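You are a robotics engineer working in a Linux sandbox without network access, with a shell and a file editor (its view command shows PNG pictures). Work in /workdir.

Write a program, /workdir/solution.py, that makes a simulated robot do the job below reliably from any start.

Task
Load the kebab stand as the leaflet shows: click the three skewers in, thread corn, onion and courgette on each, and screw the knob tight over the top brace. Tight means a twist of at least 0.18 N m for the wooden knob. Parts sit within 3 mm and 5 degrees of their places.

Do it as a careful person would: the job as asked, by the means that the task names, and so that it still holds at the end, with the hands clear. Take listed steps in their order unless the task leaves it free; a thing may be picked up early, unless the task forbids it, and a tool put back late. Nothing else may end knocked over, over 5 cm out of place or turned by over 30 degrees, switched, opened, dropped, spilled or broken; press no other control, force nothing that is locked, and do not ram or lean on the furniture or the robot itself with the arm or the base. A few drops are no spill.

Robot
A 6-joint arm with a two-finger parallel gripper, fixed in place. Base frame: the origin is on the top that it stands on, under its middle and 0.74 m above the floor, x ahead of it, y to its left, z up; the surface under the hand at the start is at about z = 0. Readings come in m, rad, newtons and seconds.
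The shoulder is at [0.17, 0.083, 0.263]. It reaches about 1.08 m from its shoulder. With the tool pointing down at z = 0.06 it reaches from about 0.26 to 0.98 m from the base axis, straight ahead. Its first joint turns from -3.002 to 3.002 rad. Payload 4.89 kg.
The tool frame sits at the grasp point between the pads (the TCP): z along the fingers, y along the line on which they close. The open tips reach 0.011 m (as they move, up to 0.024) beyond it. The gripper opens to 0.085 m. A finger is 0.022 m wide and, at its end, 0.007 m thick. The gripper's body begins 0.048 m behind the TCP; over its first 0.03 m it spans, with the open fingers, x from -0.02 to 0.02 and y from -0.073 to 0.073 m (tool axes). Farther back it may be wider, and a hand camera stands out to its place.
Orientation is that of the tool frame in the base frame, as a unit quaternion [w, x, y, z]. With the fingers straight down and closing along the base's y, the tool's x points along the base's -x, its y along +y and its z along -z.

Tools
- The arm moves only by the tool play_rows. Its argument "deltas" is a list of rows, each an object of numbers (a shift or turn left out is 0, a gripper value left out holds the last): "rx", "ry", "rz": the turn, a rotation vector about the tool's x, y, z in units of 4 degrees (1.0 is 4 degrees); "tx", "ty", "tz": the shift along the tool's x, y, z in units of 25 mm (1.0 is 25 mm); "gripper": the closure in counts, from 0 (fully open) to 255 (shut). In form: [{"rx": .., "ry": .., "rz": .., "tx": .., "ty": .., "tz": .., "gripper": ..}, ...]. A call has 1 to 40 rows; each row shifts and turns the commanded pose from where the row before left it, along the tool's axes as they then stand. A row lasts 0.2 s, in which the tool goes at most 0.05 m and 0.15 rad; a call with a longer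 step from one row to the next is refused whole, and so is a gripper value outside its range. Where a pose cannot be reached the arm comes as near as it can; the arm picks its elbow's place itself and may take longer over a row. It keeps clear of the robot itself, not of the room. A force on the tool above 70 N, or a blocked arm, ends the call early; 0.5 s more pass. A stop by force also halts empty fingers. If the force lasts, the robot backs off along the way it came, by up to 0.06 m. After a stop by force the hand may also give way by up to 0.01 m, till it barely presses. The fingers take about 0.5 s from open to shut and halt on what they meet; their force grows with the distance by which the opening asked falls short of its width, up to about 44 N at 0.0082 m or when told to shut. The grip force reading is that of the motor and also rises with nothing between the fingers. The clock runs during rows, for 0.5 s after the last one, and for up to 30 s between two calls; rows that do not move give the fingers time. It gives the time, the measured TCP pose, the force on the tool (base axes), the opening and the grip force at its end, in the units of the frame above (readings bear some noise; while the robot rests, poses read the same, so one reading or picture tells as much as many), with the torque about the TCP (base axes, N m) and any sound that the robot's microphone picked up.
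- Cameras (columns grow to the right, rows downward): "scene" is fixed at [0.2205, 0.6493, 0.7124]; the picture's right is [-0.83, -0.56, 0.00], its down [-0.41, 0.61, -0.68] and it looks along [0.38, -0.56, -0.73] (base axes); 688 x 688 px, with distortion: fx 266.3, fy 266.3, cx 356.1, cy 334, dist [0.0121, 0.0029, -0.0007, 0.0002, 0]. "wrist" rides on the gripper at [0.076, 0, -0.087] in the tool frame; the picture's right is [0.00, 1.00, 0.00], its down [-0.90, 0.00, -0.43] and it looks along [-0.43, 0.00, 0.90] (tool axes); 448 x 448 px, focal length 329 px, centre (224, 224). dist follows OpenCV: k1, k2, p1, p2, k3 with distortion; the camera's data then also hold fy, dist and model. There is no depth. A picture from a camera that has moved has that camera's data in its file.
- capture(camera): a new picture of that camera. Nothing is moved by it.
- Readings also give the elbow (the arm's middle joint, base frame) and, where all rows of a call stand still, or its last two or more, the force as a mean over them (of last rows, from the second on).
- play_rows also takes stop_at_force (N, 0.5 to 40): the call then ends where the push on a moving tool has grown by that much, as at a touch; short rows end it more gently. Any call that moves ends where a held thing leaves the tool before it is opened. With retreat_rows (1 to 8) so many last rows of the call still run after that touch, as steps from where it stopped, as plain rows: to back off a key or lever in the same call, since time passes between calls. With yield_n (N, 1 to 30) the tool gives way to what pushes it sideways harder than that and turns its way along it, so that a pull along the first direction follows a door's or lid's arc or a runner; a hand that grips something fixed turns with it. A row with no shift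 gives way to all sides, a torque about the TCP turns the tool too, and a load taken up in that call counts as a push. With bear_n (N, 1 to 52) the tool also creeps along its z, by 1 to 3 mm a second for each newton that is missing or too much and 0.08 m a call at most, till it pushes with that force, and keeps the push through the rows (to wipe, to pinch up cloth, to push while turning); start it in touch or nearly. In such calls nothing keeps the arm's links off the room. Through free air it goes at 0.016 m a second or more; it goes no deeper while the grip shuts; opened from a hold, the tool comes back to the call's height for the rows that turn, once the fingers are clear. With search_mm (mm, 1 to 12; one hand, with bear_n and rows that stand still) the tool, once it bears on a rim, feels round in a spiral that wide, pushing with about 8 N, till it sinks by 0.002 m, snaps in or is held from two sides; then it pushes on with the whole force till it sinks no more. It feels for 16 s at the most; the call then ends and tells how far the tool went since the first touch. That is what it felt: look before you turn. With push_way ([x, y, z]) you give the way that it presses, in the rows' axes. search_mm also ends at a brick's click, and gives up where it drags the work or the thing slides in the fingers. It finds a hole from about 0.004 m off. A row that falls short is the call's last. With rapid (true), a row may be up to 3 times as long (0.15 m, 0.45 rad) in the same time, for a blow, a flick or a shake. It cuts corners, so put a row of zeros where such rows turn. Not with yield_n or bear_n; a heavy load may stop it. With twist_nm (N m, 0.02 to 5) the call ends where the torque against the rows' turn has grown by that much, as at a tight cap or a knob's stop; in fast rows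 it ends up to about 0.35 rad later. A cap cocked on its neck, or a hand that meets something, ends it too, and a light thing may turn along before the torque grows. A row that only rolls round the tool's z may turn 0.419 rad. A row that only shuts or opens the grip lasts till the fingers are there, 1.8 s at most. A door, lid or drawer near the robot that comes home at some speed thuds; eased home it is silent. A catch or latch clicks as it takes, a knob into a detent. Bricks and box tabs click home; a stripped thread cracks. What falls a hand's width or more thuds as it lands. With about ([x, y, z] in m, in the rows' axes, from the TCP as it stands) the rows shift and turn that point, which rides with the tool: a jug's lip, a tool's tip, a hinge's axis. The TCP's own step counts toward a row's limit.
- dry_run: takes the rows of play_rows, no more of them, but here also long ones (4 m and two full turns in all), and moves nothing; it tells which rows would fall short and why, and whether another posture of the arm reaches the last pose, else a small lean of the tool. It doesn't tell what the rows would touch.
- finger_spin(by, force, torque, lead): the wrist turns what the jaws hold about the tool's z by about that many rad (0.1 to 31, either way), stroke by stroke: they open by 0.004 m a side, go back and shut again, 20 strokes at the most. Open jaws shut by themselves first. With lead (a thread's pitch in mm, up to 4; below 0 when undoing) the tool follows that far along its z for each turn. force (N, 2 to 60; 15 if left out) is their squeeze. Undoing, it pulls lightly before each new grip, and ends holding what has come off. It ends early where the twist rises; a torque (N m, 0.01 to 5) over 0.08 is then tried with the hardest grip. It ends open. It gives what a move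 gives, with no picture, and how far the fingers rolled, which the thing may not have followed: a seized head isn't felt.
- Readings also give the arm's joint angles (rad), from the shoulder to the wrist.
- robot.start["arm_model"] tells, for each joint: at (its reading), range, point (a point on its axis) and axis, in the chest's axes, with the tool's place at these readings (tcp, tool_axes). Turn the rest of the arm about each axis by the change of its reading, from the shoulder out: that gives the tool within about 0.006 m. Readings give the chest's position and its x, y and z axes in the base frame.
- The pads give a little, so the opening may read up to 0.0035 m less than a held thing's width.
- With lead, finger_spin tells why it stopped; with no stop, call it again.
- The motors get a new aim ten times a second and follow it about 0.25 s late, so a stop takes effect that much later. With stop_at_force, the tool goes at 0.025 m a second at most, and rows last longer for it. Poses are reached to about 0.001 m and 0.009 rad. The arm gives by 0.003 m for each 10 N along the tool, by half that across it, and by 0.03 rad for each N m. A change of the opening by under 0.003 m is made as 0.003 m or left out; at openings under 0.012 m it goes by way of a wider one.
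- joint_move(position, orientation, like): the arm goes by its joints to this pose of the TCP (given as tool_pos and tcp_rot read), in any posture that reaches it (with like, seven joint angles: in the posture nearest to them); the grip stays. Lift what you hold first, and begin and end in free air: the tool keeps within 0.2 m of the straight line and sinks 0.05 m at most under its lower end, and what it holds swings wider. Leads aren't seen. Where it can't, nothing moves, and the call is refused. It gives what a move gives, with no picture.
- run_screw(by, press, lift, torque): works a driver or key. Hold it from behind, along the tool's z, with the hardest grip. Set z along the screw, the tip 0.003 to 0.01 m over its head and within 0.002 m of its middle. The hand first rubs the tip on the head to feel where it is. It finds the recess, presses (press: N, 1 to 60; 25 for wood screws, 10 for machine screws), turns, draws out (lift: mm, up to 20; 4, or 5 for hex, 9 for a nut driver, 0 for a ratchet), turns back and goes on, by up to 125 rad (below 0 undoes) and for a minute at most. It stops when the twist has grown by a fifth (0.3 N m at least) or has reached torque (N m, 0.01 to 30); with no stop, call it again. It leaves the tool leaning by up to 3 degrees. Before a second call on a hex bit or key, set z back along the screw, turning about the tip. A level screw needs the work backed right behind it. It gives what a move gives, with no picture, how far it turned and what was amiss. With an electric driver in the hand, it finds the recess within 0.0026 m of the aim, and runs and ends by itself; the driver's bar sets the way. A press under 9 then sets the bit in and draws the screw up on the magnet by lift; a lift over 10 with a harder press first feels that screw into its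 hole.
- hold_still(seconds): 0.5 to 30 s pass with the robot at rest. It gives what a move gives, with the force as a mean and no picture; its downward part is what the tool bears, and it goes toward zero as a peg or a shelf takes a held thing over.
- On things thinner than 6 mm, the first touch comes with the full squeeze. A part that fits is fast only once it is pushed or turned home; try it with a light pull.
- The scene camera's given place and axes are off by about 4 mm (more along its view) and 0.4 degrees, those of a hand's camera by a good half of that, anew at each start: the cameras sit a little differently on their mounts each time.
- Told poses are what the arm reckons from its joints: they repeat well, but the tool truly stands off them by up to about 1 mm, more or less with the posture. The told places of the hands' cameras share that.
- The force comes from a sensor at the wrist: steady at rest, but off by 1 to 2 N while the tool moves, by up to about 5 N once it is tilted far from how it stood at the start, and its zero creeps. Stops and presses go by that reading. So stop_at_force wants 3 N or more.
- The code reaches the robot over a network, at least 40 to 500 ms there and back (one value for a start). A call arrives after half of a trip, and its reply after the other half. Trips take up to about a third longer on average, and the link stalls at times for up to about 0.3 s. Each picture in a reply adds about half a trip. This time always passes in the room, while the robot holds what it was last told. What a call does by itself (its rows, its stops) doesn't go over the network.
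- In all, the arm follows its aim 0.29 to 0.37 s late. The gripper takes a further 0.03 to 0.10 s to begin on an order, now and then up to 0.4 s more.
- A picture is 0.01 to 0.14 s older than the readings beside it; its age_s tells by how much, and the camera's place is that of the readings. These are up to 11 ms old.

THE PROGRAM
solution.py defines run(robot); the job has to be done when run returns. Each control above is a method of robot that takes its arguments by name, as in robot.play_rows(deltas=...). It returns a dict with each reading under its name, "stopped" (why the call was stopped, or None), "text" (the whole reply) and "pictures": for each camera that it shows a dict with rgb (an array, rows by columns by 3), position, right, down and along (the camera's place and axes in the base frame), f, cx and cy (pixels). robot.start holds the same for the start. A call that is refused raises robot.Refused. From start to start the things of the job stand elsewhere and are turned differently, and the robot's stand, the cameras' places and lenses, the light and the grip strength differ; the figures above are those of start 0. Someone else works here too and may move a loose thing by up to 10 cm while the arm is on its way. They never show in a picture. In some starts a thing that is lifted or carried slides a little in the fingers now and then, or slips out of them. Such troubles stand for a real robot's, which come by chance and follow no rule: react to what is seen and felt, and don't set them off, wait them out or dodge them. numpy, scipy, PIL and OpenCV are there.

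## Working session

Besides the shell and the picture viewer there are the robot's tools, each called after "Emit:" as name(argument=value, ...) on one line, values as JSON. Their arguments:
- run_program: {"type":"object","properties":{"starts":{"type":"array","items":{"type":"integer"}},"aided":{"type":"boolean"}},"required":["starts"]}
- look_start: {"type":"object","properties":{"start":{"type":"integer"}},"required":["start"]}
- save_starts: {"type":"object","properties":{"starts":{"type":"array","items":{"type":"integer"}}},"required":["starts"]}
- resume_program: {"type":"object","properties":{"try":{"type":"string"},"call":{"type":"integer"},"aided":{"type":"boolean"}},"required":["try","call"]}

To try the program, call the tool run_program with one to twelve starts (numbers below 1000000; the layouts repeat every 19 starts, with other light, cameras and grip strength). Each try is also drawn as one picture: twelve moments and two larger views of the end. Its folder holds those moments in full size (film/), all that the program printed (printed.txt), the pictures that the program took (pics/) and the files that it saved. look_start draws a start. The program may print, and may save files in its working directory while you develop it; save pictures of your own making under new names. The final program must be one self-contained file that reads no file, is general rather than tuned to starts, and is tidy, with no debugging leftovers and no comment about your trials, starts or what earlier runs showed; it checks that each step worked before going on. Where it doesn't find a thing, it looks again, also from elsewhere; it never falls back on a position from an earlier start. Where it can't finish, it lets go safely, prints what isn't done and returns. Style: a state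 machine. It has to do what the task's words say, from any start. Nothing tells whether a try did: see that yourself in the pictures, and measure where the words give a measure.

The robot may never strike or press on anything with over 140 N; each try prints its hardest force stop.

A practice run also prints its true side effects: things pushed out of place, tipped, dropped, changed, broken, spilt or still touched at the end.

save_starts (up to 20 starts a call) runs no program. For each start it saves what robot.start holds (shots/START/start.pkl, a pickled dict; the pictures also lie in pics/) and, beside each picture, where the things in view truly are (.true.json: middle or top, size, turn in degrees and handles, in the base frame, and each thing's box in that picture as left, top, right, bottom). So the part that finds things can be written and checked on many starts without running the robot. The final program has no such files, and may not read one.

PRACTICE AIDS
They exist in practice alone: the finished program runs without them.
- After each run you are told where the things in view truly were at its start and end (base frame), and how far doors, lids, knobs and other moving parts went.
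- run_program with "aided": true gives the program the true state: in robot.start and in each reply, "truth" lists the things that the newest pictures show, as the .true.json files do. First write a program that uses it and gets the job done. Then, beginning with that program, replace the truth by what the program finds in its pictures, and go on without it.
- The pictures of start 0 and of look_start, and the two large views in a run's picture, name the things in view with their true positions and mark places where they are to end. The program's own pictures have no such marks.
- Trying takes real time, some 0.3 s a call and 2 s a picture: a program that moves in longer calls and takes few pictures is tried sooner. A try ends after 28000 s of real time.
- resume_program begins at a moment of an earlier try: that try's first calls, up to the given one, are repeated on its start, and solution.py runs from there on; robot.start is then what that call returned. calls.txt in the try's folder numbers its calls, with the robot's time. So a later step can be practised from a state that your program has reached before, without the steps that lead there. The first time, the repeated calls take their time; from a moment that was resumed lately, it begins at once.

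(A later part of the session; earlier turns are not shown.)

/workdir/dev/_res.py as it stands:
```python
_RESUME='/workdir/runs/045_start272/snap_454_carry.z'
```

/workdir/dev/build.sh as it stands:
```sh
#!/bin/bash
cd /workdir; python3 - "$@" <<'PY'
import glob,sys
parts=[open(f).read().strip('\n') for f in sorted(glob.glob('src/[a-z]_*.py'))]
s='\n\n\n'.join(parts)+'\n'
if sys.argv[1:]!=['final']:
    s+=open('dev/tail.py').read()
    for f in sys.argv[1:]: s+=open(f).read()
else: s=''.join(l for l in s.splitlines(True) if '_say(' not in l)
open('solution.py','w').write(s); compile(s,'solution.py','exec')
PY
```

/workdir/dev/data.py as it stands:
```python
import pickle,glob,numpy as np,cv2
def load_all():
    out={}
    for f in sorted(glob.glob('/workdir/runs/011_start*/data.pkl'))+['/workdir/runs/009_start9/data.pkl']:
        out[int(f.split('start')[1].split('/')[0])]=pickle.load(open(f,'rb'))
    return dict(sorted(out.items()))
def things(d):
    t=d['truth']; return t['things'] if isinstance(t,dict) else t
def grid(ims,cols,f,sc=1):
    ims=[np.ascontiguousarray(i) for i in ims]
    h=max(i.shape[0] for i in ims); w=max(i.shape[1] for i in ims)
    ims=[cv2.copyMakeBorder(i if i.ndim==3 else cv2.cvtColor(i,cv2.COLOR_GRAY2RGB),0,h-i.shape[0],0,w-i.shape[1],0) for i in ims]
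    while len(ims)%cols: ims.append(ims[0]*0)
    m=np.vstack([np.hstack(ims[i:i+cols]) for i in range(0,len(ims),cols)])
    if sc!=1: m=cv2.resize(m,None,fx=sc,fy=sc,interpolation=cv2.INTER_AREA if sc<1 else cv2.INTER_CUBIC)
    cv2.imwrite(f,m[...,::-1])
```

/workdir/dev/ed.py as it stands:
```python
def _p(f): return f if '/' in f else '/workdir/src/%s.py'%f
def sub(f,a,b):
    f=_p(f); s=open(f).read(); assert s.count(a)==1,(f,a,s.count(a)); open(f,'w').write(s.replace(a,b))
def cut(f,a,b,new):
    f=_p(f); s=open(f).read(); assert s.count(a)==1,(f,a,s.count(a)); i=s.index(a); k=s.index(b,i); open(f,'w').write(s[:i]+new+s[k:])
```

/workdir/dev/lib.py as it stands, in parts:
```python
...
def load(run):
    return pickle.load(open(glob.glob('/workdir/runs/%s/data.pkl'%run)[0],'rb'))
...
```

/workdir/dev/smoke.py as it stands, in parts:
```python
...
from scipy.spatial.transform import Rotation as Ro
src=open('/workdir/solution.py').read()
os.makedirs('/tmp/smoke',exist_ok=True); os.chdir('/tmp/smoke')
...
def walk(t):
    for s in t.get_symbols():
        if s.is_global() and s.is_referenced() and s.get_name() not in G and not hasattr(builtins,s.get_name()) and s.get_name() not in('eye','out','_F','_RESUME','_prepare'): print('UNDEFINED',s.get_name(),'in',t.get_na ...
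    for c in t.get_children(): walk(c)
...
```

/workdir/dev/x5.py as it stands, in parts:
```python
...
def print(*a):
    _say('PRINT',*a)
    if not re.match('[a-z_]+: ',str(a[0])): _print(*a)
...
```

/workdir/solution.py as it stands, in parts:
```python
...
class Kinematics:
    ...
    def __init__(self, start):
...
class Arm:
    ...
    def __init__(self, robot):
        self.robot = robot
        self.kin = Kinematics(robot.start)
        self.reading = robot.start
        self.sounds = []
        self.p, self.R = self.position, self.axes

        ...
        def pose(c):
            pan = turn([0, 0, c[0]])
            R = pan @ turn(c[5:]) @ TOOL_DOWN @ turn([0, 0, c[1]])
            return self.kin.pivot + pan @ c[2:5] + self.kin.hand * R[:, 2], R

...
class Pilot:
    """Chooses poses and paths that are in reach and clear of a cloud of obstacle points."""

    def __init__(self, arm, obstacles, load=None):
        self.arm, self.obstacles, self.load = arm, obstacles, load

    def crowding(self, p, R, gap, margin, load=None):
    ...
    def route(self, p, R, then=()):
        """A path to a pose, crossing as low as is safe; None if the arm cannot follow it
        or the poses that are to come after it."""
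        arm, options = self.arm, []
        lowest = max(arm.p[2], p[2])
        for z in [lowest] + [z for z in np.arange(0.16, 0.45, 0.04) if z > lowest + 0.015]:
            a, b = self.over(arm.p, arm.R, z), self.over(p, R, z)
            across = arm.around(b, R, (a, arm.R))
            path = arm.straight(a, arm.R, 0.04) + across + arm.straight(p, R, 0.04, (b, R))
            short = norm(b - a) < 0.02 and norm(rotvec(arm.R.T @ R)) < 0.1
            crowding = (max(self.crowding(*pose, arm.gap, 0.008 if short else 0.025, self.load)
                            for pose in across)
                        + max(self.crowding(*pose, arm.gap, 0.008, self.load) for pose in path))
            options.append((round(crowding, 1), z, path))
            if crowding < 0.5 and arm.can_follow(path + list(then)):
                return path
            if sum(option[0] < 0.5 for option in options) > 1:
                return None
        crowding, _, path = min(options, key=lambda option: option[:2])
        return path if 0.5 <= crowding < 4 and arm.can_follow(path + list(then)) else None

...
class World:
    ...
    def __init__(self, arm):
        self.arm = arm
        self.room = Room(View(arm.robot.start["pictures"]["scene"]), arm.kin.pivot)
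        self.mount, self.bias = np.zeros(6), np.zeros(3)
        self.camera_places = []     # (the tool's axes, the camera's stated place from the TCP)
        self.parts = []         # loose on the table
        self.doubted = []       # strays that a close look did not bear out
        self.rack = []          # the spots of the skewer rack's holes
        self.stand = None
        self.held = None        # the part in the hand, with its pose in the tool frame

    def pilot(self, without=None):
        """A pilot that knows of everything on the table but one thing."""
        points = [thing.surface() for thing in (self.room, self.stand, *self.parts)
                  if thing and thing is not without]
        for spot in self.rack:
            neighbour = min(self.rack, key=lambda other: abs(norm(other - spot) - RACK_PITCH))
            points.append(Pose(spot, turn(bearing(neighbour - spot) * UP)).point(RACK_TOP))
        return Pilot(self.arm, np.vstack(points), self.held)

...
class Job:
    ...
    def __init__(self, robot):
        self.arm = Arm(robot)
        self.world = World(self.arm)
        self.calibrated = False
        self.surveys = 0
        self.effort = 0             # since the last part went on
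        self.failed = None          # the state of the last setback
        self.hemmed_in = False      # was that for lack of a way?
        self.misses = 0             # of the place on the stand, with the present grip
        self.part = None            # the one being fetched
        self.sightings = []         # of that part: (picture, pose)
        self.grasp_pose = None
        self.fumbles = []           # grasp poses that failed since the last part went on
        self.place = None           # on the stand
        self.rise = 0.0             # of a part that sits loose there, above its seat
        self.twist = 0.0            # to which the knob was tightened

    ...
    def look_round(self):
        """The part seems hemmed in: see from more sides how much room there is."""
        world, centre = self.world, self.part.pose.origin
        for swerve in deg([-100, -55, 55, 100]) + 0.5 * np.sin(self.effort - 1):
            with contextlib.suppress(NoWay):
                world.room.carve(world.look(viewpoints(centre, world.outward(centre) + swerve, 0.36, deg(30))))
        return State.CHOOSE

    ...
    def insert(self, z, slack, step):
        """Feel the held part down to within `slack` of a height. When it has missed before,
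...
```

View /workdir/dev/v.png

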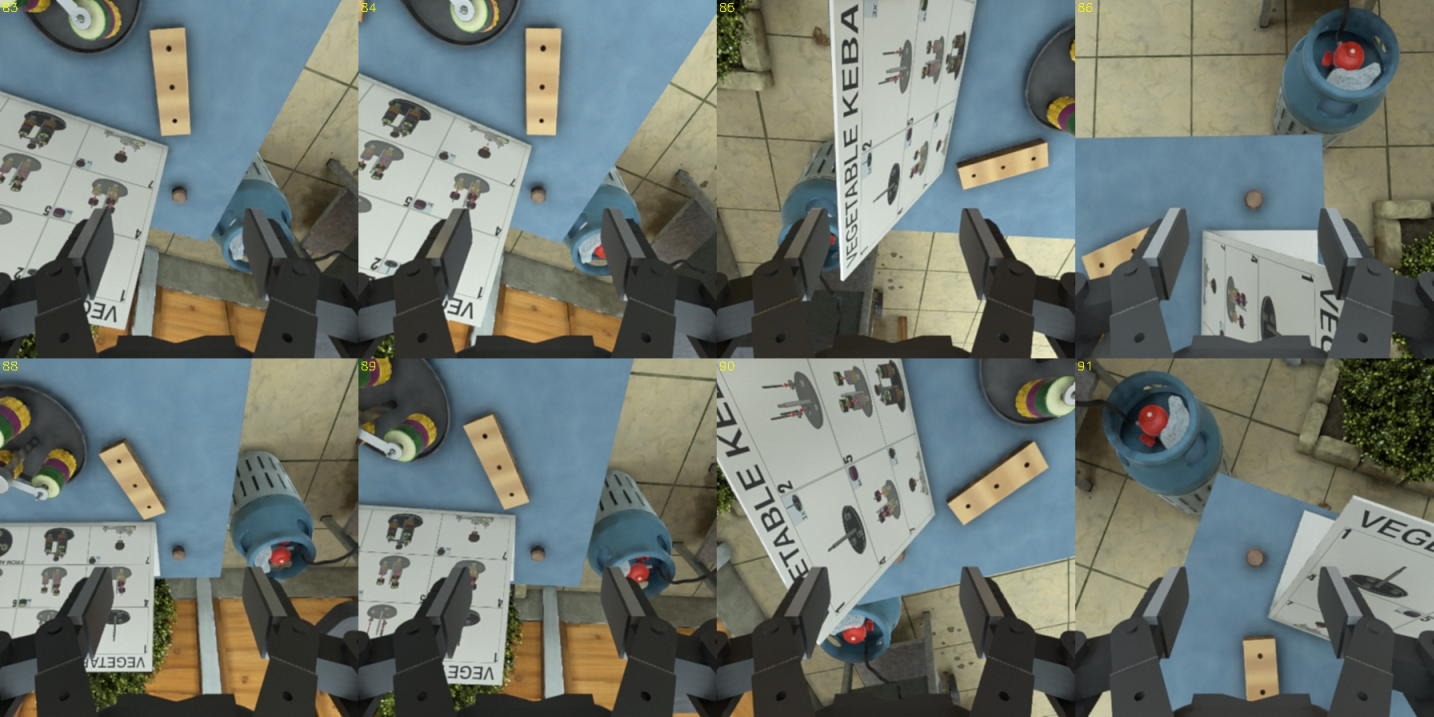

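```bash
cd /workdir && cat > /tmp/e.py <<'EOF'
import sys; sys.path.insert(0,'/workdir/dev')
from ed import *
sub('g_room','''    def __init__(self, arm, obstacles, load=None):
        self.arm, self.obstacles, self.load = arm, obstacles, load
''','''    def __init__(self, arm, obstacles, load, leeway):
        self.arm, self.obstacles, self.load, self.leeway = arm, obstacles, load, leeway
''')
sub('g_room','''0.5 <= crowding < 4 and''','''0.5 <= crowding < 4 + self.leeway and''')
sub('h_job','''        return Pilot(self.arm, np.vstack(points), self.held)''','''        return Pilot(self.arm, np.vstack(points), self.held, self.leeway)''')
sub('h_job','''        self.held = None        # the part in the hand, with its pose in the tool frame
''','''        self.held = None        # the part in the hand, with its pose in the tool frame
        self.leeway = 0         # the extra crowding that a path may have where no other is left
''')
sub('h_job','''        """The part seems hemmed in: see from more sides how much room there is."""
        world, centre = self.world, self.part.pose.origin
''','''        """The part seems hemmed in: see from more sides how much room there is. Pictures
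        always make a leaning sheet seem thicker than it is, so allow a closer path as well."""
        world, centre = self.world, self.part.pose.origin
        world.leeway = min(world.leeway + 6, 12)
''')
sub('h_job','''                self.effort = 0
                self.fumbles.clear()''','''                self.effort = world.leeway = 0
                self.fumbles.clear()''')
EOF
python3 /tmp/e.py; cat dev/res.sh; dev/res.sh 058_start88 414_choose; grep -n "Pilot(" src/*; tail -3 solution.py | cut -c1-200
```

```text
#!/bin/bash
# res.sh run call_state [extra]
cd /workdir; f=$(ls /workdir/runs/$1/snap_$2*.z | head -1); echo "_RESUME='$f'" > dev/_res.py; echo $f; shift; shift; dev/build.sh dev/_res.py "$@"
/workdir/runs/058_start88/snap_414_choose.z
src/h_job.py:34:        return Pilot(self.arm, np.vstack(points), self.held, self.leeway)
    w=j.world; print('loads',w.stand and len(w.stand.loads))
    _pk.dump(dict(log=_LOG,room=w.room.surface(),parts=[(p.kind.name,p.pose.origin) for p in w.parts],table=w.room.table,seen=w.room.seen),open('data.pkl','wb'))
_RESUME='/workdir/runs/058_start88/snap_414_choose.z'
```

Emit:
resume_program(try="058_start88", call=414, aided=true)

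```text
start 88: the program ran to its end; ended at 928 s after 90 calls; force stops 0; side effects: none; picture: runs/059_start88/film.png
truly, at the start (base frame, m): kebab stand middle [0.625, -0.28, 0.078], turned -180.0 degrees; corn wheel middle [0.478, -0.204, 0.023], turned 180.0 degrees; corn wheel middle [0.281, -0.269, 0.02], turned -147.0 degrees; corn wheel middle [0.274, -0.191, 0.019], turned -128.0 degrees; onion slice middle [0.388, -0.185, 0.02], turned -90.0 degrees; onion slice middle [0.573, -0.09, 0.012], turned 91.0 degrees; onion slice middle [0.471, -0.103, 0.012], turned -134.0 degrees; courgette slice middle [0.409, -0.264, 0.022], turned -26.0 degrees; courgette slice middle [0.317, -0.458, 0.014], turned 57.0 degrees; courgette slice middle [0.213, -0.381, 0.014], turned -168.0 degrees; top brace middle [0.852, -0.18, 0.009], turned -125.0 degrees; steel skewer middle [0.766, -0.314, 0.078], turned -157.0 degrees; steel skewer middle [0.787, -0.365, 0.078], turned -157.0 degrees; steel skewer middle [0.809, -0.415, 0.078], turned -157.0 degrees; vegetable board middle [0.403, -0.28, 0.004], turned 180.0 degrees; skewer block middle [0.787, -0.365, 0.012], turned -157.0 degrees
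truly, at the end (base frame, m): kebab stand middle [0.624, -0.279, 0.078], turned 180.0 degrees; corn wheel middle [0.671, -0.306, 0.049], turned 16.0 degrees; corn wheel middle [0.579, -0.306, 0.049], turned -99.0 degrees; corn wheel middle [0.624, -0.226, 0.049], turned 125.0 degrees; onion slice middle [0.624, -0.226, 0.076], turned -151.0 degrees; onion slice middle [0.671, -0.305, 0.076], turned -95.0 degrees; onion slice middle [0.578, -0.306, 0.076], turned -92.0 degrees; courgette slice middle [0.578, -0.306, 0.102], turned 75.0 degrees; courgette slice middle [0.671, -0.305, 0.102], turned -82.0 degrees; courgette slice middle [0.624, -0.226, 0.102], turned 173.0 degrees; top brace middle [0.625, -0.266, 0.138], turned 179.0 degrees; steel skewer middle [0.624, -0.226, 0.08], turned 133.0 degrees; steel skewer middle [0.67, -0.306, 0.08], turned 29.0 degrees; steel skewer middle [0.578, -0.305, 0.08], turned -54.0 degrees; wooden knob middle [0.624, -0.279, 0.163], turned -105.0 degrees; leaflet middle [0.598, -0.568, 0.133], turned 179.0 degrees
approach: the place is out of reach
The stand is loaded; the knob was tightened to 0.38 N m.
loads 14
```

```bash
cd /workdir; sed -n 1,48p runs/059_start88/log.txt | cut -c1-165; python3 - <<'EOF'
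exec(open('/workdir/dev/lib.py').read())
L=load('059_start88')['log']
for i,d in enumerate(L):
    for t in d['truth'] or []:
        if t['name']=='leaflet' and t['centre'][0]>0.5: print(i,d['tag'],t['centre'],t['yaw'])
print([(i,d['tag'],d['R'][:,2].round(2),d['R'][:,0].round(2)) for i,d in enumerate(L) if d['tag']=='approach'])
EOF
```

```text
CHOOSE cpu=1 ('top brace', [0.863, -0.1878, 0.018], np.float64(0.0))
LOCATE cpu=9 ('knob', [0.8683, -0.558, 0.031], np.float64(0.0))
  #416 play_ n=23  t=605 p=[0.7923, -0.4311, 0.2266] F=[0.0, -1.6, 0.0] T=[0.16, 0.05, 0.03] gap=0.0463/0  
  #417 pic 0 
APPROACH cpu=17 ('knob', [0.8677, -0.559, 0.031], np.float64(0.0))
  #418 play_ n=1  t=608 p=[0.7923, -0.4311, 0.2267] F=[0.1, -1.9, 0.0] T=[0.2, 0.05, 0.02] gap=0.0504/0  
  SETBACK the place is out of reach
RECOVER cpu=34 ('knob', [0.8677, -0.559, 0.031], np.float64(0.0))
  #419 play_ n=1  t=626 p=[0.7923, -0.4311, 0.2267] F=[-0.1, -1.7, 0.1] T=[0.19, 0.05, 0.03] gap=0.0665/0  
  #420 joint n=0  t=627 p=[0.7923, -0.4311, 0.2267] F=[0.0, -1.7, 0.1] T=[0.18, 0.05, 0.02] gap=0.0665/0  
LOOK_ROUND cpu=34 ('knob', [0.8677, -0.559, 0.031], np.float64(0.0))
  #422 play_ n=27  t=634 p=[0.7953, -0.3538, 0.3684] F=[0.1, -0.3, -0.1] T=[0.03, 0.02, 0.01] gap=0.0665/0  
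  #423 pic 1 
  #425 play_ n=2  t=636 p=[0.7776, -0.3606, 0.3683] F=[0.0, -0.1, -0.7] T=[0.01, 0.01, 0.0] gap=0.0665/0  
  #426 pic 2 
  #428 play_ n=10  t=639 p=[0.6504, -0.5758, 0.3687] F=[-0.3, 0.5, 0.2] T=[-0.07, -0.05, -0.01] gap=0.0665/0  
  #429 pic 3 
  #431 play_ n=26  t=646 p=[0.8452, -0.5583, 0.3337] F=[-1.2, 0.1, 0.6] T=[-0.07, -0.12, 0.03] gap=0.0665/0  
  #432 pic 4 
CHOOSE cpu=35 ('knob', [0.8677, -0.559, 0.031], np.float64(0.0))
LOCATE cpu=41 ('knob', [0.8677, -0.559, 0.031], np.float64(0.0))
  #434 play_ n=38  t=668 p=[0.8151, -0.4694, 0.2233] F=[0.5, -0.8, -0.3] T=[0.09, 0.09, 0.0] gap=0.0665/0  
      err [-0.5, 0.6, 0.3]
  #435 play_ n=2  t=669 p=[0.817, -0.4706, 0.1859] F=[0.1, -0.4, 0.2] T=[0.05, 0.03, 0.02] gap=0.0665/0  
      err [-0.7, 0.8, -0.2]
  #436 pic 5 
APPROACH cpu=47 ('knob', [0.8675, -0.5586, 0.031], np.float64(0.0))
  #437 play_ n=1  t=671 p=[0.8169, -0.4706, 0.1859] F=[0.2, -0.5, 0.2] T=[0.07, 0.05, 0.02] gap=0.0504/0  
      err [-0.8, 0.8, -0.2]
  #439 play_ n=33  t=685 p=[0.8671, -0.5503, 0.0997] F=[1.1, -2.4, 0.3] T=[0.26, 0.19, -0.08] gap=0.0504/0  
      err [-0.2, 1.0, 0.2]
  #440 joint n=0  t=686 p=[0.8676, -0.5511, 0.0994] F=[1.0, -2.7, 0.0] T=[0.24, 0.18, -0.06] gap=0.0504/0  
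  #441 pic 6 
GRASP cpu=54 ('knob', [0.8673, -0.5572, 0.031], np.float64(0.0))
  #443 play_ n=1  t=688 p=[0.867, -0.55, 0.08] F=[1.4, -1.9, 1.1] T=[0.27, 0.22, -0.11] gap=0.0504/0  
  #444 play_ n=9 {'stop_at_force': 7} t=690 p=[0.8669, -0.5497, 0.0341] F=[1.9, -2.6, 1.0] T=[0.33, 0.25, -0.11] gap=0.0504/0  
  #445 play_ n=1  t=692 p=[0.8668, -0.5496, 0.0338] F=[1.0, -2.4, 0.6] T=[0.23, 0.22, -0.09] gap=0.0336/38  
  #446 play_ n=4  t=694 p=[0.8669, -0.5495, 0.0739] F=[1.0, -2.9, -0.4] T=[0.26, 0.18, -0.08] gap=0.0336/38  
SET_DOWN cpu=54 ('knob', [0.8673, -0.5572, 0.031], np.float64(0.0))
  #448 play_ n=16  t=698 p=[0.72, -0.0699, 0.061] F=[0.9, -2.0, 0.0] T=[0.23, 0.17, -0.08] gap=0.0336/38  
  #449 joint n=0  t=699 p=[0.7198, -0.0701, 0.0614] F=[0.9, -1.9, -0.2] T=[0.2, 0.17, -0.09] gap=0.0336/39  
  #450 play_ n=11 {'stop_at_force': 4} t=702 p=[0.7196, -0.0701, 0.0364] F=[0.6, -2.0, 0.7] T=[0.19, 0.14, -0.06] gap=0.0336/39  stopped in row 11: FORCE
  #451 play_ n=1  t=704 p=[0.7195, -0.0701, 0.0363] F=[0.5, -2.1, 0.1] T=[0.22, 0.12, -0.06] gap=0.0461/0  
  #452 play_ n=4  t=705 p=[0.72, -0.07, 0.1169] F=[0.9, -2.3, -0.4] T=[0.21, 0.17, -0.11] gap=0.0461/0  
LOCATE cpu=55 ('knob', [0.7178, -0.0762, 0.031], np.float64(0.0))
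  #454 play_ n=19  t=710 p=[0.7795, -0.0357, 0.1994] F=[-0.2, 0.1, -0.4] T=[-0.03, -0.05, 0.0] gap=0.0461/0  
      err [0.3, 0.5, -0.6]
  #455 pic 7 
3 look_round [0.604, -0.566, 0.133] 179.0
4 look_round [0.604, -0.566, 0.133] 179.0
[(6, 'approach', array([ 0.02, -0.61, -0.79]), array([ 0.56,  0.66, -0.5 ])), (8, 'approach', array([-0., -0., -1.]), array([-0.98,  0.18,  0.  ]))]
```

```bash
cd /workdir && dev/build.sh final && python3 dev/smoke.py; awk 'length>112' solution.py | head; grep -c "_say\|_RESUME\|pickle" solution.py; cp solution.py dev/final_060.py
```

```text
smoke ok
0
```

Emit:
run_program(starts=[92,93,94,95,96,97,98,99,100,101], aided=false)

```text
start 92: the program ran to its end; ended at 933 s after 496 calls; force stops 0; side effects: none; picture: runs/060_start92/film.png
truly, at the start (base frame, m): kebab stand middle [0.626, -0.283, 0.078], turned 180.0 degrees; corn wheel middle [0.602, -0.416, 0.015], turned -78.0 degrees; corn wheel middle [0.404, -0.258, 0.023], turned 179.0 degrees; corn wheel middle [0.409, -0.33, 0.023], turned 166.0 degrees; onion slice middle [0.329, -0.172, 0.018], turned 61.0 degrees; onion slice middle [0.562, -0.148, 0.012], turned -3.0 degrees; onion slice middle [0.342, -0.399, 0.02], turned 95.0 degrees; courgette slice middle [0.419, -0.196, 0.022], turned 0.0 degrees; courgette slice middle [0.5, -0.396, 0.022], turned -93.0 degrees; courgette slice middle [0.261, -0.364, 0.014], turned 178.0 degrees; top brace middle [0.851, -0.176, 0.009], turned -107.0 degrees; steel skewer middle [0.775, -0.317, 0.078], turned -149.0 degrees; steel skewer middle [0.803, -0.364, 0.078], turned -149.0 degrees; steel skewer middle [0.831, -0.411, 0.078], turned -149.0 degrees; wooden knob middle [0.752, -0.157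, 0.016], turned -18.0 degrees; vegetable board middle [0.405, -0.294, 0.004], turned 179.0 degrees
truly, at the end (base frame, m): kebab stand middle [0.625, -0.282, 0.078], turned 180.0 degrees; corn wheel middle [0.58, -0.308, 0.049], turned 66.0 degrees; corn wheel middle [0.626, -0.229, 0.049], turned 149.0 degrees; corn wheel middle [0.671, -0.309, 0.049], turned 9.0 degrees; onion slice middle [0.67, -0.309, 0.076], turned -108.0 degrees; onion slice middle [0.58, -0.309, 0.076], turned 93.0 degrees; onion slice middle [0.625, -0.229, 0.076], turned 52.0 degrees; courgette slice middle [0.626, -0.229, 0.102], turned -59.0 degrees; courgette slice middle [0.579, -0.308, 0.102], turned -6.0 degrees; courgette slice middle [0.671, -0.309, 0.102], turned 38.0 degrees; top brace middle [0.625, -0.269, 0.138], turned 178.0 degrees; steel skewer middle [0.671, -0.309, 0.08], turned 29.0 degrees; steel skewer middle [0.625, -0.229, 0.08], turned 151.0 degrees; steel skewer middle [0.579, -0.308, 0.08], turned -90.0 degrees; wooden knob middle [0.625, -0.282, 0.163], turned 65.0 degrees; leaflet middle [0.605, -0.564, 0.133], turned -180.0 degrees
grasp: the fingers closed to 0.0369 m on the onion slice
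approach: the courgette slice does not keep still
The stand is loaded; the knob was tightened to 0.35 N m.

start 93: the program ran to its end; ended at 1181 s after 612 calls; force stops 0; side effects: none; picture: runs/060_start93/film.png
truly, at the start (base frame, m): kebab stand middle [0.724, -0.267, 0.078], turned -178.0 degrees; corn wheel middle [0.578, -0.204, 0.023], turned 180.0 degrees; corn wheel middle [0.376, -0.283, 0.019], turned -93.0 degrees; corn wheel middle [0.543, -0.051, 0.015], turned 92.0 degrees; onion slice middle [0.664, -0.079, 0.012], turned -24.0 degrees; onion slice middle [0.448, -0.244, 0.02], turned 173.0 degrees; onion slice middle [0.371, -0.453, 0.012], turned 49.0 degrees; courgette slice middle [0.559, -0.122, 0.014], turned 134.0 degrees; courgette slice middle [0.72, -0.413, 0.014], turned 101.0 degrees; courgette slice middle [0.393, -0.162, 0.019], turned -24.0 degrees; top brace middle [0.917, -0.147, 0.009], turned 6.0 degrees; steel skewer middle [0.873, -0.3, 0.078], turned -174.0 degrees; steel skewer middle [0.88, -0.355, 0.078], turned -174.0 degrees; steel skewer middle [0.886, -0.409, 0.078], turned -174.0 degrees; wooden knob middle [1.026, -0.25, 0.016], turned -3.0 degrees; vegetable board middle [0.503, -0.28, 0.004], turned 180.0 degrees
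truly, at the end (base frame, m): kebab stand middle [0.724, -0.267, 0.078], turned -178.0 degrees; corn wheel middle [0.771, -0.292, 0.049], turned 3.0 degrees; corn wheel middle [0.679, -0.295, 0.049], turned -40.0 degrees; corn wheel middle [0.722, -0.214, 0.049], turned 33.0 degrees; onion slice middle [0.722, -0.214, 0.076], turned -101.0 degrees; onion slice middle [0.771, -0.291, 0.076], turned -49.0 degrees; onion slice middle [0.679, -0.295, 0.076], turned 139.0 degrees; courgette slice middle [0.771, -0.292, 0.102], turned -54.0 degrees; courgette slice middle [0.68, -0.295, 0.102], turned -156.0 degrees; courgette slice middle [0.722, -0.214, 0.102], turned -85.0 degrees; top brace middle [0.736, -0.273, 0.138], turned 61.0 degrees; steel skewer middle [0.722, -0.214, 0.08], turned 118.0 degrees; steel skewer middle [0.771, -0.292, 0.08], turned 52.0 degrees; steel skewer middle [0.679, -0.295, 0.08], turned -71.0 degrees; wooden knob middle [0.724, -0.267, 0.163], turned 96.0 degrees; leaflet middle [0.717, -0.565, 0.133], turned -179.0 degrees
carry: the part has slipped out
plug_in: the skewer did not go into its place
grasp: the part has slipped out
carry: the part has slipped out
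verify: the onion slice does not sit in its place
grasp: the fingers closed to 0.0232 m on the top brace
The stand is loaded; the knob was tightened to 0.39 N m.

start 94: the program ran to its end; ended at 873 s after 453 calls; force stops 0; side effects: none; picture: runs/060_start94/film.png
truly, at the start (base frame, m): kebab stand middle [0.575, -0.28, 0.078], turned 180.0 degrees; corn wheel middle [0.594, -0.42, 0.015], turned 7.0 degrees; corn wheel middle [0.379, -0.036, 0.015], turned -52.0 degrees; corn wheel middle [0.183, -0.426, 0.015], turned -148.0 degrees; onion slice middle [0.447, -0.349, 0.02], turned 176.0 degrees; onion slice middle [0.388, -0.206, 0.02], turned -30.0 degrees; onion slice middle [0.64, -0.151, 0.012], turned -76.0 degrees; courgette slice middle [0.516, -0.088, 0.014], turned -177.0 degrees; courgette slice middle [0.282, -0.431, 0.014], turned 8.0 degrees; courgette slice middle [0.439, -0.116, 0.014], turned 16.0 degrees; top brace middle [0.817, -0.148, 0.009], turned 86.0 degrees; steel skewer middle [0.745, -0.261, 0.078], turned 176.0 degrees; steel skewer middle [0.741, -0.316, 0.078], turned 176.0 degrees; steel skewer middle [0.738, -0.371, 0.078], turned 176.0 degrees; wooden knob middle [0.867, -0.347, 0.016], turned -175.0 degrees; vegetable board middle [0.353, -0.28, 0.004], turned 180.0 degrees
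truly, at the end (base frame, m): kebab stand middle [0.574, -0.28, 0.078], turned -180.0 degrees; corn wheel middle [0.529, -0.306, 0.049], turned 103.0 degrees; corn wheel middle [0.621, -0.306, 0.049], turned 124.0 degrees; corn wheel middle [0.575, -0.227, 0.049], turned -162.0 degrees; onion slice middle [0.528, -0.306, 0.076], turned -134.0 degrees; onion slice middle [0.621, -0.306, 0.076], turned 161.0 degrees; onion slice middle [0.575, -0.226, 0.076], turned -158.0 degrees; courgette slice middle [0.621, -0.306, 0.102], turned -8.0 degrees; courgette slice middle [0.528, -0.306, 0.102], turned 99.0 degrees; courgette slice middle [0.575, -0.226, 0.102], turned -54.0 degrees; top brace middle [0.575, -0.266, 0.138], turned 179.0 degrees; steel skewer middle [0.528, -0.306, 0.08], turned -134.0 degrees; steel skewer middle [0.574, -0.227, 0.08], turned 136.0 degrees; steel skewer middle [0.62, -0.306, 0.08], turned 26.0 degrees; wooden knob middle [0.574, -0.28, 0.163], turned -65.0 degrees; leaflet middle [0.54, -0.558, 0.133], turned 179.0 degrees
carry: the part has slipped out
The stand is loaded; the knob was tightened to 0.35 N m.

start 95: the program ran to its end; ended at 825 s after 502 calls; force stops 0; side effects: none; picture: runs/060_start95/film.png
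truly, at the start (base frame, m): kebab stand middle [0.763, -0.137, 0.078], turned 0.0 degrees; corn wheel middle [0.411, -0.257, 0.023], turned -6.0 degrees; corn wheel middle [0.499, -0.251, 0.023], turned 140.0 degrees; corn wheel middle [0.612, -0.043, 0.015], turned 173.0 degrees; onion slice middle [0.441, -0.074, 0.012], turned 137.0 degrees; onion slice middle [0.476, -0.4, 0.02], turned 154.0 degrees; onion slice middle [0.494, -0.323, 0.02], turned -97.0 degrees; courgette slice middle [0.713, -0.369, 0.014], turned 21.0 degrees; courgette slice middle [0.794, -0.277, 0.014], turned 70.0 degrees; courgette slice middle [0.397, -0.381, 0.022], turned 5.0 degrees; top brace middle [0.932, -0.201, 0.009], turned -174.0 degrees; steel skewer middle [0.875, -0.311, 0.078], turned -175.0 degrees; steel skewer middle [0.879, -0.366, 0.078], turned -175.0 degrees; steel skewer middle [0.884, -0.421, 0.078], turned -175.0 degrees; wooden knob middle [0.948, -0.331, 0.016], turned 147.0 degrees; pork sausage middle [0.268, -0.295, 0.02], turned -95.0 degrees
truly, at the end (base frame, m): kebab stand middle [0.763, -0.137, 0.078], turned 0.0 degrees; corn wheel middle [0.809, -0.11, 0.049], turned -110.0 degrees; corn wheel middle [0.763, -0.189, 0.049], turned -88.0 degrees; corn wheel middle [0.716, -0.11, 0.049], turned 148.0 degrees; onion slice middle [0.716, -0.109, 0.076], turned 114.0 degrees; onion slice middle [0.762, -0.19, 0.076], turned -77.0 degrees; onion slice middle [0.809, -0.11, 0.076], turned 153.0 degrees; courgette slice middle [0.762, -0.19, 0.102], turned 140.0 degrees; courgette slice middle [0.809, -0.11, 0.102], turned -60.0 degrees; courgette slice middle [0.716, -0.11, 0.102], turned 25.0 degrees; top brace middle [0.774, -0.13, 0.138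], turned 119.0 degrees; steel skewer middle [0.717, -0.11, 0.08], turned 173.0 degrees; steel skewer middle [0.809, -0.11, 0.08], turned 75.0 degrees; steel skewer middle [0.763, -0.19, 0.08], turned 6.0 degrees; wooden knob middle [0.763, -0.137, 0.163], turned -85.0 degrees; skewer block middle [0.879, -0.367, 0.012], turned -175.0 degrees
grasp: the fingers closed to 0.0375 m on the onion slice
locate: the onion slice is not where it was
The stand is loaded; the knob was tightened to 0.37 N m.

start 96: the program ran to its end; ended at 750 s after 500 calls; force stops 0; side effects: none; picture: runs/060_start96/film.png
truly, at the start (base frame, m): kebab stand middle [0.665, -0.276, 0.078], turned 180.0 degrees; corn wheel middle [0.45, -0.36, 0.023], turned 45.0 degrees; corn wheel middle [0.393, -0.018, 0.015], turned 108.0 degrees; corn wheel middle [0.433, -0.459, 0.015], turned -114.0 degrees; onion slice middle [0.53, -0.228, 0.02], turned 162.0 degrees; onion slice middle [0.585, -0.07, 0.012], turned -67.0 degrees; onion slice middle [0.349, -0.359, 0.02], turned -162.0 degrees; courgette slice middle [0.521, 0.008, 0.014], turned -142.0 degrees; courgette slice middle [0.867, -0.153, 0.014], turned 59.0 degrees; courgette slice middle [0.665, -0.081, 0.014], turned -24.0 degrees; top brace middle [0.93, -0.364, 0.009], turned 4.0 degrees; steel skewer middle [0.811, -0.28, 0.078], turned 177.0 degrees; steel skewer middle [0.808, -0.335, 0.078], turned 177.0 degrees; steel skewer middle [0.805, -0.39, 0.078], turned 177.0 degrees; wooden knob middle [0.919, -0.267, 0.016], turned -121.0 degrees; vegetable board middle [0.453, -0.28, 0.004], turned -180.0 degrees
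truly, at the end (base frame, m): kebab stand middle [0.665, -0.275, 0.078], turned 180.0 degrees; corn wheel middle [0.711, -0.301, 0.049], turned -119.0 degrees; corn wheel middle [0.666, -0.222, 0.049], turned 17.0 degrees; corn wheel middle [0.619, -0.3, 0.049], turned -42.0 degrees; onion slice middle [0.62, -0.3, 0.076], turned -141.0 degrees; onion slice middle [0.666, -0.222, 0.076], turned -149.0 degrees; onion slice middle [0.712, -0.301, 0.076], turned 53.0 degrees; courgette slice middle [0.62, -0.301, 0.102], turned -117.0 degrees; courgette slice middle [0.712, -0.301, 0.102], turned -129.0 degrees; courgette slice middle [0.666, -0.222, 0.102], turned -105.0 degrees; top brace middle [0.677, -0.282, 0.138], turned 58.0 degrees; steel skewer middle [0.666, -0.222, 0.08], turned 105.0 degrees; steel skewer middle [0.711, -0.302, 0.08], turned 26.0 degrees; steel skewer middle [0.619, -0.301, 0.08], turned -104.0 degrees; wooden knob middle [0.665, -0.275, 0.163], turned -21.0 degrees; leaflet middle [0.692, -0.56, 0.133], turned 180.0 degrees
grasp: the fingers closed to 0.0348 m on the courgette slice
locate: the courgette slice is not where it was
The stand is loaded; the knob was tightened to 0.36 N m.

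start 97: the program ran to its end; ended at 722 s after 462 calls; force stops 0; side effects: none; picture: runs/060_start97/film.png
truly, at the start (base frame, m): kebab stand middle [0.625, -0.28, 0.078], turned -180.0 degrees; corn wheel middle [0.433, -0.236, 0.023], turned 100.0 degrees; corn wheel middle [0.266, -0.153, 0.015], turned 5.0 degrees; corn wheel middle [0.278, -0.274, 0.02], turned -78.0 degrees; onion slice middle [0.474, -0.406, 0.017], turned 25.0 degrees; onion slice middle [0.563, -0.423, 0.012], turned -31.0 degrees; onion slice middle [0.254, -0.381, 0.012], turned 164.0 degrees; courgette slice middle [0.281, -0.455, 0.014], turned -26.0 degrees; courgette slice middle [0.364, -0.346, 0.022], turned 165.0 degrees; courgette slice middle [0.332, -0.072, 0.014], turned -123.0 degrees; top brace middle [0.89, -0.25, 0.009], turned 141.0 degrees; steel skewer middle [0.765, -0.196, 0.078], turned 178.0 degrees; steel skewer middle [0.763, -0.251, 0.078], turned 178.0 degrees; steel skewer middle [0.761, -0.306, 0.078], turned 178.0 degrees; wooden knob middle [0.691, -0.143, 0.016], turned 153.0 degrees; knurled nut middle [0.14, -0.385, 0.008], turned -180.0 degrees
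truly, at the end (base frame, m): kebab stand middle [0.624, -0.279, 0.078], turned 180.0 degrees; corn wheel middle [0.67, -0.306, 0.049], turned -68.0 degrees; corn wheel middle [0.578, -0.305, 0.049], turned 30.0 degrees; corn wheel middle [0.624, -0.226, 0.049], turned -150.0 degrees; onion slice middle [0.624, -0.227, 0.076], turned 23.0 degrees; onion slice middle [0.578, -0.306, 0.076], turned 66.0 degrees; onion slice middle [0.671, -0.306, 0.076], turned 21.0 degrees; courgette slice middle [0.624, -0.226, 0.102], turned -54.0 degrees; courgette slice middle [0.67, -0.307, 0.102], turned 15.0 degrees; courgette slice middle [0.578, -0.306, 0.102], turned -81.0 degrees; top brace middle [0.625, -0.266, 0.138], turned 179.0 degrees; steel skewer middle [0.578, -0.306, 0.08], turned -133.0 degrees; steel skewer middle [0.624, -0.226, 0.08], turned 137.0 degrees; steel skewer middle [0.67, -0.306, 0.08], turned 27.0 degrees; wooden knob middle [0.624, -0.279, 0.163], turned -106.0 degrees; leaflet middle [0.605, -0.564, 0.133], turned -180.0 degrees
grasp: the fingers closed to 0.0385 m on the corn wheel
The stand is loaded; the knob was tightened to 0.35 N m.

start 98: the program ran to its end; ended at 928 s after 533 calls; force stops 0; side effects: none; picture: runs/060_start98/film.png
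truly, at the start (base frame, m): kebab stand middle [0.628, -0.334, 0.078], turned 171.0 degrees; corn wheel middle [0.474, -0.273, 0.023], turned -66.0 degrees; corn wheel middle [0.336, -0.322, 0.023], turned 169.0 degrees; corn wheel middle [0.36, -0.484, 0.015], turned -48.0 degrees; onion slice middle [0.279, -0.096, 0.012], turned 33.0 degrees; onion slice middle [0.365, -0.227, 0.02], turned -164.0 degrees; onion slice middle [0.465, -0.065, 0.012], turned 104.0 degrees; courgette slice middle [0.484, -0.377, 0.022], turned 92.0 degrees; courgette slice middle [0.631, -0.145, 0.014], turned -14.0 degrees; courgette slice middle [0.357, -0.087, 0.014], turned -32.0 degrees; top brace middle [0.762, -0.133, 0.009], turned 164.0 degrees; steel skewer middle [0.819, -0.278, 0.078], turned 163.0 degrees; steel skewer middle [0.802, -0.33, 0.078], turned 163.0 degrees; steel skewer middle [0.786, -0.383, 0.078], turned 163.0 degrees; wooden knob middle [0.905, -0.356, 0.016], turned 73.0 degrees
truly, at the end (base frame, m): kebab stand middle [0.628, -0.333, 0.078], turned 171.0 degrees; corn wheel middle [0.636, -0.28, 0.049], turned -135.0 degrees; corn wheel middle [0.669, -0.367, 0.049], turned 26.0 degrees; corn wheel middle [0.578, -0.352, 0.049], turned 18.0 degrees; onion slice middle [0.579, -0.353, 0.076], turned 72.0 degrees; onion slice middle [0.636, -0.28, 0.076], turned 138.0 degrees; onion slice middle [0.668, -0.367, 0.076], turned -79.0 degrees; courgette slice middle [0.578, -0.352, 0.102], turned -136.0 degrees; courgette slice middle [0.636, -0.28, 0.102], turned -100.0 degrees; courgette slice middle [0.669, -0.367, 0.102], turned 169.0 degrees; top brace middle [0.63, -0.32, 0.138], turned 170.0 degrees; steel skewer middle [0.578, -0.352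, 0.08], turned -155.0 degrees; steel skewer middle [0.636, -0.281, 0.08], turned 126.0 degrees; steel skewer middle [0.669, -0.367, 0.08], turned 44.0 degrees; wooden knob middle [0.628, -0.333, 0.163], turned 132.0 degrees; leaflet middle [0.643, -0.552, 0.133], turned 180.0 degrees
set_down: the part has slipped out
The stand is loaded; the knob was tightened to 0.39 N m.

start 99: the program ran to its end; ended at 948 s after 448 calls; force stops 0; side effects: none; picture: runs/060_start99/film.png
truly, at the start (base frame, m): kebab stand middle [0.713, -0.129, 0.078], turned -72.0 degrees; corn wheel middle [0.682, -0.294, 0.015], turned -105.0 degrees; corn wheel middle [0.28, -0.432, 0.015], turned 134.0 degrees; corn wheel middle [0.366, -0.321, 0.023], turned 29.0 degrees; onion slice middle [0.353, -0.457, 0.012], turned -82.0 degrees; onion slice middle [0.387, -0.202, 0.02], turned -42.0 degrees; onion slice middle [0.608, -0.384, 0.012], turned 71.0 degrees; courgette slice middle [0.459, -0.148, 0.022], turned 176.0 degrees; courgette slice middle [0.687, -0.418, 0.014], turned 24.0 degrees; courgette slice middle [0.469, -0.428, 0.014], turned -84.0 degrees; top brace middle [0.921, -0.206, 0.009], turned 156.0 degrees; steel skewer middle [0.761, -0.293, 0.078], turned -171.0 degrees; steel skewer middle [0.77, -0.347, 0.078], turned -171.0 degrees; steel skewer middle [0.779, -0.402, 0.078], turned -171.0 degrees; wooden knob middle [0.895, -0.399, 0.016], turned 61.0 degrees
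truly, at the end (base frame, m): kebab stand middle [0.713, -0.128, 0.078], turned -72.0 degrees; corn wheel middle [0.662, -0.145, 0.049], turned -50.0 degrees; corn wheel middle [0.752, -0.164, 0.049], turned -30.0 degrees; corn wheel middle [0.724, -0.077, 0.049], turned -30.0 degrees; onion slice middle [0.662, -0.145, 0.076], turned -5.0 degrees; onion slice middle [0.753, -0.164, 0.076], turned 127.0 degrees; onion slice middle [0.724, -0.076, 0.076], turned 3.0 degrees; courgette slice middle [0.753, -0.164, 0.102], turned -25.0 degrees; courgette slice middle [0.724, -0.077, 0.102], turned -7.0 degrees; courgette slice middle [0.662, -0.145, 0.102], turned 22.0 degrees; top brace middle [0.716, -0.116, 0.138], turned 167.0 degrees; steel skewer middle [0.724, -0.077, 0.08], turned 107.0 degrees; steel skewer middle [0.752, -0.164, 0.08], turned 6.0 degrees; steel skewer middle [0.662, -0.145, 0.08], turned -91.0 degrees; wooden knob middle [0.713, -0.128, 0.163], turned -162.0 degrees; skewer block middle [0.77, -0.347, 0.012], turned -171.0 degrees
The stand is loaded; the knob was tightened to 0.38 N m.

start 100: the program ran to its end; ended at 972 s after 465 calls; force stops 0; side effects: none; picture: runs/060_start100/film.png
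truly, at the start (base frame, m): kebab stand middle [0.728, -0.295, 0.078], turned -179.0 degrees; corn wheel middle [0.649, -0.021, 0.015], turned -123.0 degrees; corn wheel middle [0.453, -0.026, 0.015], turned 158.0 degrees; corn wheel middle [0.338, -0.398, 0.015], turned 105.0 degrees; onion slice middle [0.513, -0.377, 0.02], turned 163.0 degrees; onion slice middle [0.601, -0.221, 0.02], turned -93.0 degrees; onion slice middle [0.59, -0.406, 0.017], turned 1.0 degrees; courgette slice middle [0.719, -0.098, 0.014], turned -3.0 degrees; courgette slice middle [0.434, -0.302, 0.022], turned 21.0 degrees; courgette slice middle [0.442, -0.525, 0.014], turned 12.0 degrees; top brace middle [0.834, -0.104, 0.009], turned 70.0 degrees; steel skewer middle [0.865, -0.301, 0.078], turned -164.0 degrees; steel skewer middle [0.881, -0.354, 0.078], turned -164.0 degrees; steel skewer middle [0.896, -0.407, 0.078], turned -164.0 degrees; wooden knob middle [0.977, -0.357, 0.016], turned 92.0 degrees; vegetable board middle [0.503, -0.28, 0.004], turned -180.0 degrees
truly, at the end (base frame, m): kebab stand middle [0.727, -0.293, 0.078], turned -179.0 degrees; corn wheel middle [0.773, -0.318, 0.049], turned 40.0 degrees; corn wheel middle [0.726, -0.24, 0.049], turned 68.0 degrees; corn wheel middle [0.682, -0.32, 0.049], turned -177.0 degrees; onion slice middle [0.774, -0.318, 0.076], turned 6.0 degrees; onion slice middle [0.725, -0.24, 0.076], turned -160.0 degrees; onion slice middle [0.682, -0.32, 0.076], turned 105.0 degrees; courgette slice middle [0.726, -0.24, 0.102], turned -83.0 degrees; courgette slice middle [0.773, -0.318, 0.102], turned -136.0 degrees; courgette slice middle [0.682, -0.32, 0.102], turned 95.0 degrees; top brace middle [0.738, -0.3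, 0.138], turned 60.0 degrees; steel skewer middle [0.726, -0.24, 0.08], turned 130.0 degrees; steel skewer middle [0.773, -0.319, 0.08], turned 27.0 degrees; steel skewer middle [0.681, -0.32, 0.08], turned -50.0 degrees; wooden knob middle [0.727, -0.293, 0.163], turned 179.0 degrees; leaflet middle [0.719, -0.563, 0.133], turned -179.0 degrees
The stand is loaded; the knob was tightened to 0.43 N m.

start 101: the program ran to its end; ended at 969 s after 562 calls; force stops 0; side effects: none; picture: runs/060_start101/film.png
truly, at the start (base frame, m): kebab stand middle [0.325, 0.684, 0.078], turned -87.0 degrees; corn wheel middle [0.221, 0.509, 0.023], turned -113.0 degrees; corn wheel middle [0.106, 0.581, 0.015], turned 145.0 degrees; corn wheel middle [0.366, 0.468, 0.023], turned -170.0 degrees; onion slice middle [0.05, 0.402, 0.012], turned -134.0 degrees; onion slice middle [0.384, 0.267, 0.012], turned 112.0 degrees; onion slice middle [0.179, 0.714, 0.012], turned -60.0 degrees; courgette slice middle [0.018, 0.489, 0.014], turned 16.0 degrees; courgette slice middle [0.395, 0.385, 0.022], turned -94.0 degrees; courgette slice middle [0.313, 0.394, 0.022], turned -166.0 degrees; top brace middle [0.05, 0.832, 0.009], turned -26.0 degrees; steel skewer middle [0.287, 0.836, 0.078], turned -93.0 degrees; steel skewer middle [0.342, 0.833, 0.078], turned -93.0 degrees; steel skewer middle [0.397, 0.831, 0.078], turned -93.0 degrees; wooden knob middle [0.312, 0.954, 0.016], turned 92.0 degrees; vegetable board middle [0.29, 0.468, 0.004], turned -90.0 degrees
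truly, at the end (base frame, m): kebab stand middle [0.325, 0.683, 0.078], turned -87.0 degrees; corn wheel middle [0.354, 0.639, 0.049], turned -62.0 degrees; corn wheel middle [0.271, 0.68, 0.049], turned 101.0 degrees; corn wheel middle [0.349, 0.731, 0.049], turned 25.0 degrees; onion slice middle [0.349, 0.731, 0.076], turned 32.0 degrees; onion slice middle [0.354, 0.639, 0.076], turned -175.0 degrees; onion slice middle [0.271, 0.68, 0.076], turned -172.0 degrees; courgette slice middle [0.272, 0.681, 0.102], turned -74.0 degrees; courgette slice middle [0.354, 0.638, 0.102], turned -31.0 degrees; courgette slice middle [0.349, 0.731, 0.102], turned 31.0 degrees; top brace middle [0.312, 0.683, 0.138], turned -88.0 degrees; steel skewer middle [0.349, 0.73, 0.08], turned 90.0 degrees; steel skewer middle [0.354, 0.639, 0.08], turned -20.0 degrees; steel skewer middle [0.272, 0.68, 0.08], turned -159.0 degrees; wooden knob middle [0.325, 0.683, 0.163], turned -152.0 degrees; leaflet middle [0.548, 0.611, 0.133], turned -87.0 degrees
carry: the part has slipped out
carry: the part has slipped out
The stand is loaded; the knob was tightened to 0.37 N m.
```

```bash
cd /workdir; cmp solution.py runs/060_start101/solution.py && echo same-as-run; grep -n -i "truth\|pickle\|open(\|debug\|_say\|start [0-9]\|earlier run\|trial" solution.py; python3 -m pyflakes solution.py 2>/dev/null | head; sed -n 1,30p solution.py; grep -n "print(" solution.py; python3 - <<'EOF'
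import ast,re,glob,cv2,sys
sys.path.insert(0,'/workdir/dev')
from data import grid
s=open('/workdir/solution.py').read(); t=ast.parse(s)
names=[n.name for n in ast.walk(t) if isinstance(n,(ast.FunctionDef,ast.ClassDef))]+[x.id for n in t.body if isinstance(n,ast.Assign) for g in n.targets for x in ast.walk(g) if isinstance(x,ast.Name)]
print('used once:',[n for n in names if len(re.findall(r'\b%s\b'%n,s,re.I))<2])
ims=[]
for k in range(92,102):
    f=sorted(glob.glob('/workdir/runs/060_start%d/film/*'%k))[-1]; im=cv2.imread(f)[...,::-1].copy()
    ims.append(cv2.putText(cv2.resize(im,(400,int(400*im.shape[0]/im.shape[1]))),str(k),(4,18),0,0.6,(255,255,0),2))
grid(ims,4,'/workdir/dev/v.png')
EOF
```

```text
same-as-run
"""Load the vegetable kebab stand: skewers, corn, onion, courgette, top brace, knob.

The parts are found with the hand camera, each is looked at again just before it is
gripped, and the stand is measured again just before a part goes on. Lengths are in
metres, angles in radians, forces in newtons.
"""
import contextlib
import copy
import enum
import heapq
import itertools
import re
from dataclasses import dataclass, field, replace

import cv2
import numpy as np
from scipy import ndimage
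from scipy.optimize import least_squares
from scipy.spatial import KDTree
from scipy.spatial.transform import Rotation

UP = np.array([0.0, 0.0, 1.0])
TOOL_DOWN = np.diag([-1.0, 1.0, -1.0])
deg = np.radians


# ---------------------------------------------------------------- geometry

def turn(rotvec):
    return Rotation.from_rotvec(np.array(rotvec, float)).as_matrix()
1434:                print(f"{state.name.lower()}: {why}")
1955:                print(f"giving up: {why}")
1957:        print("Not done:", ", ".join(kind.name for kind in self.still_to_load()) or "moving clear")
1964:        print(f"The stand is loaded; the knob was tightened to {self.twist:.2f} N m.")
used once: []
```

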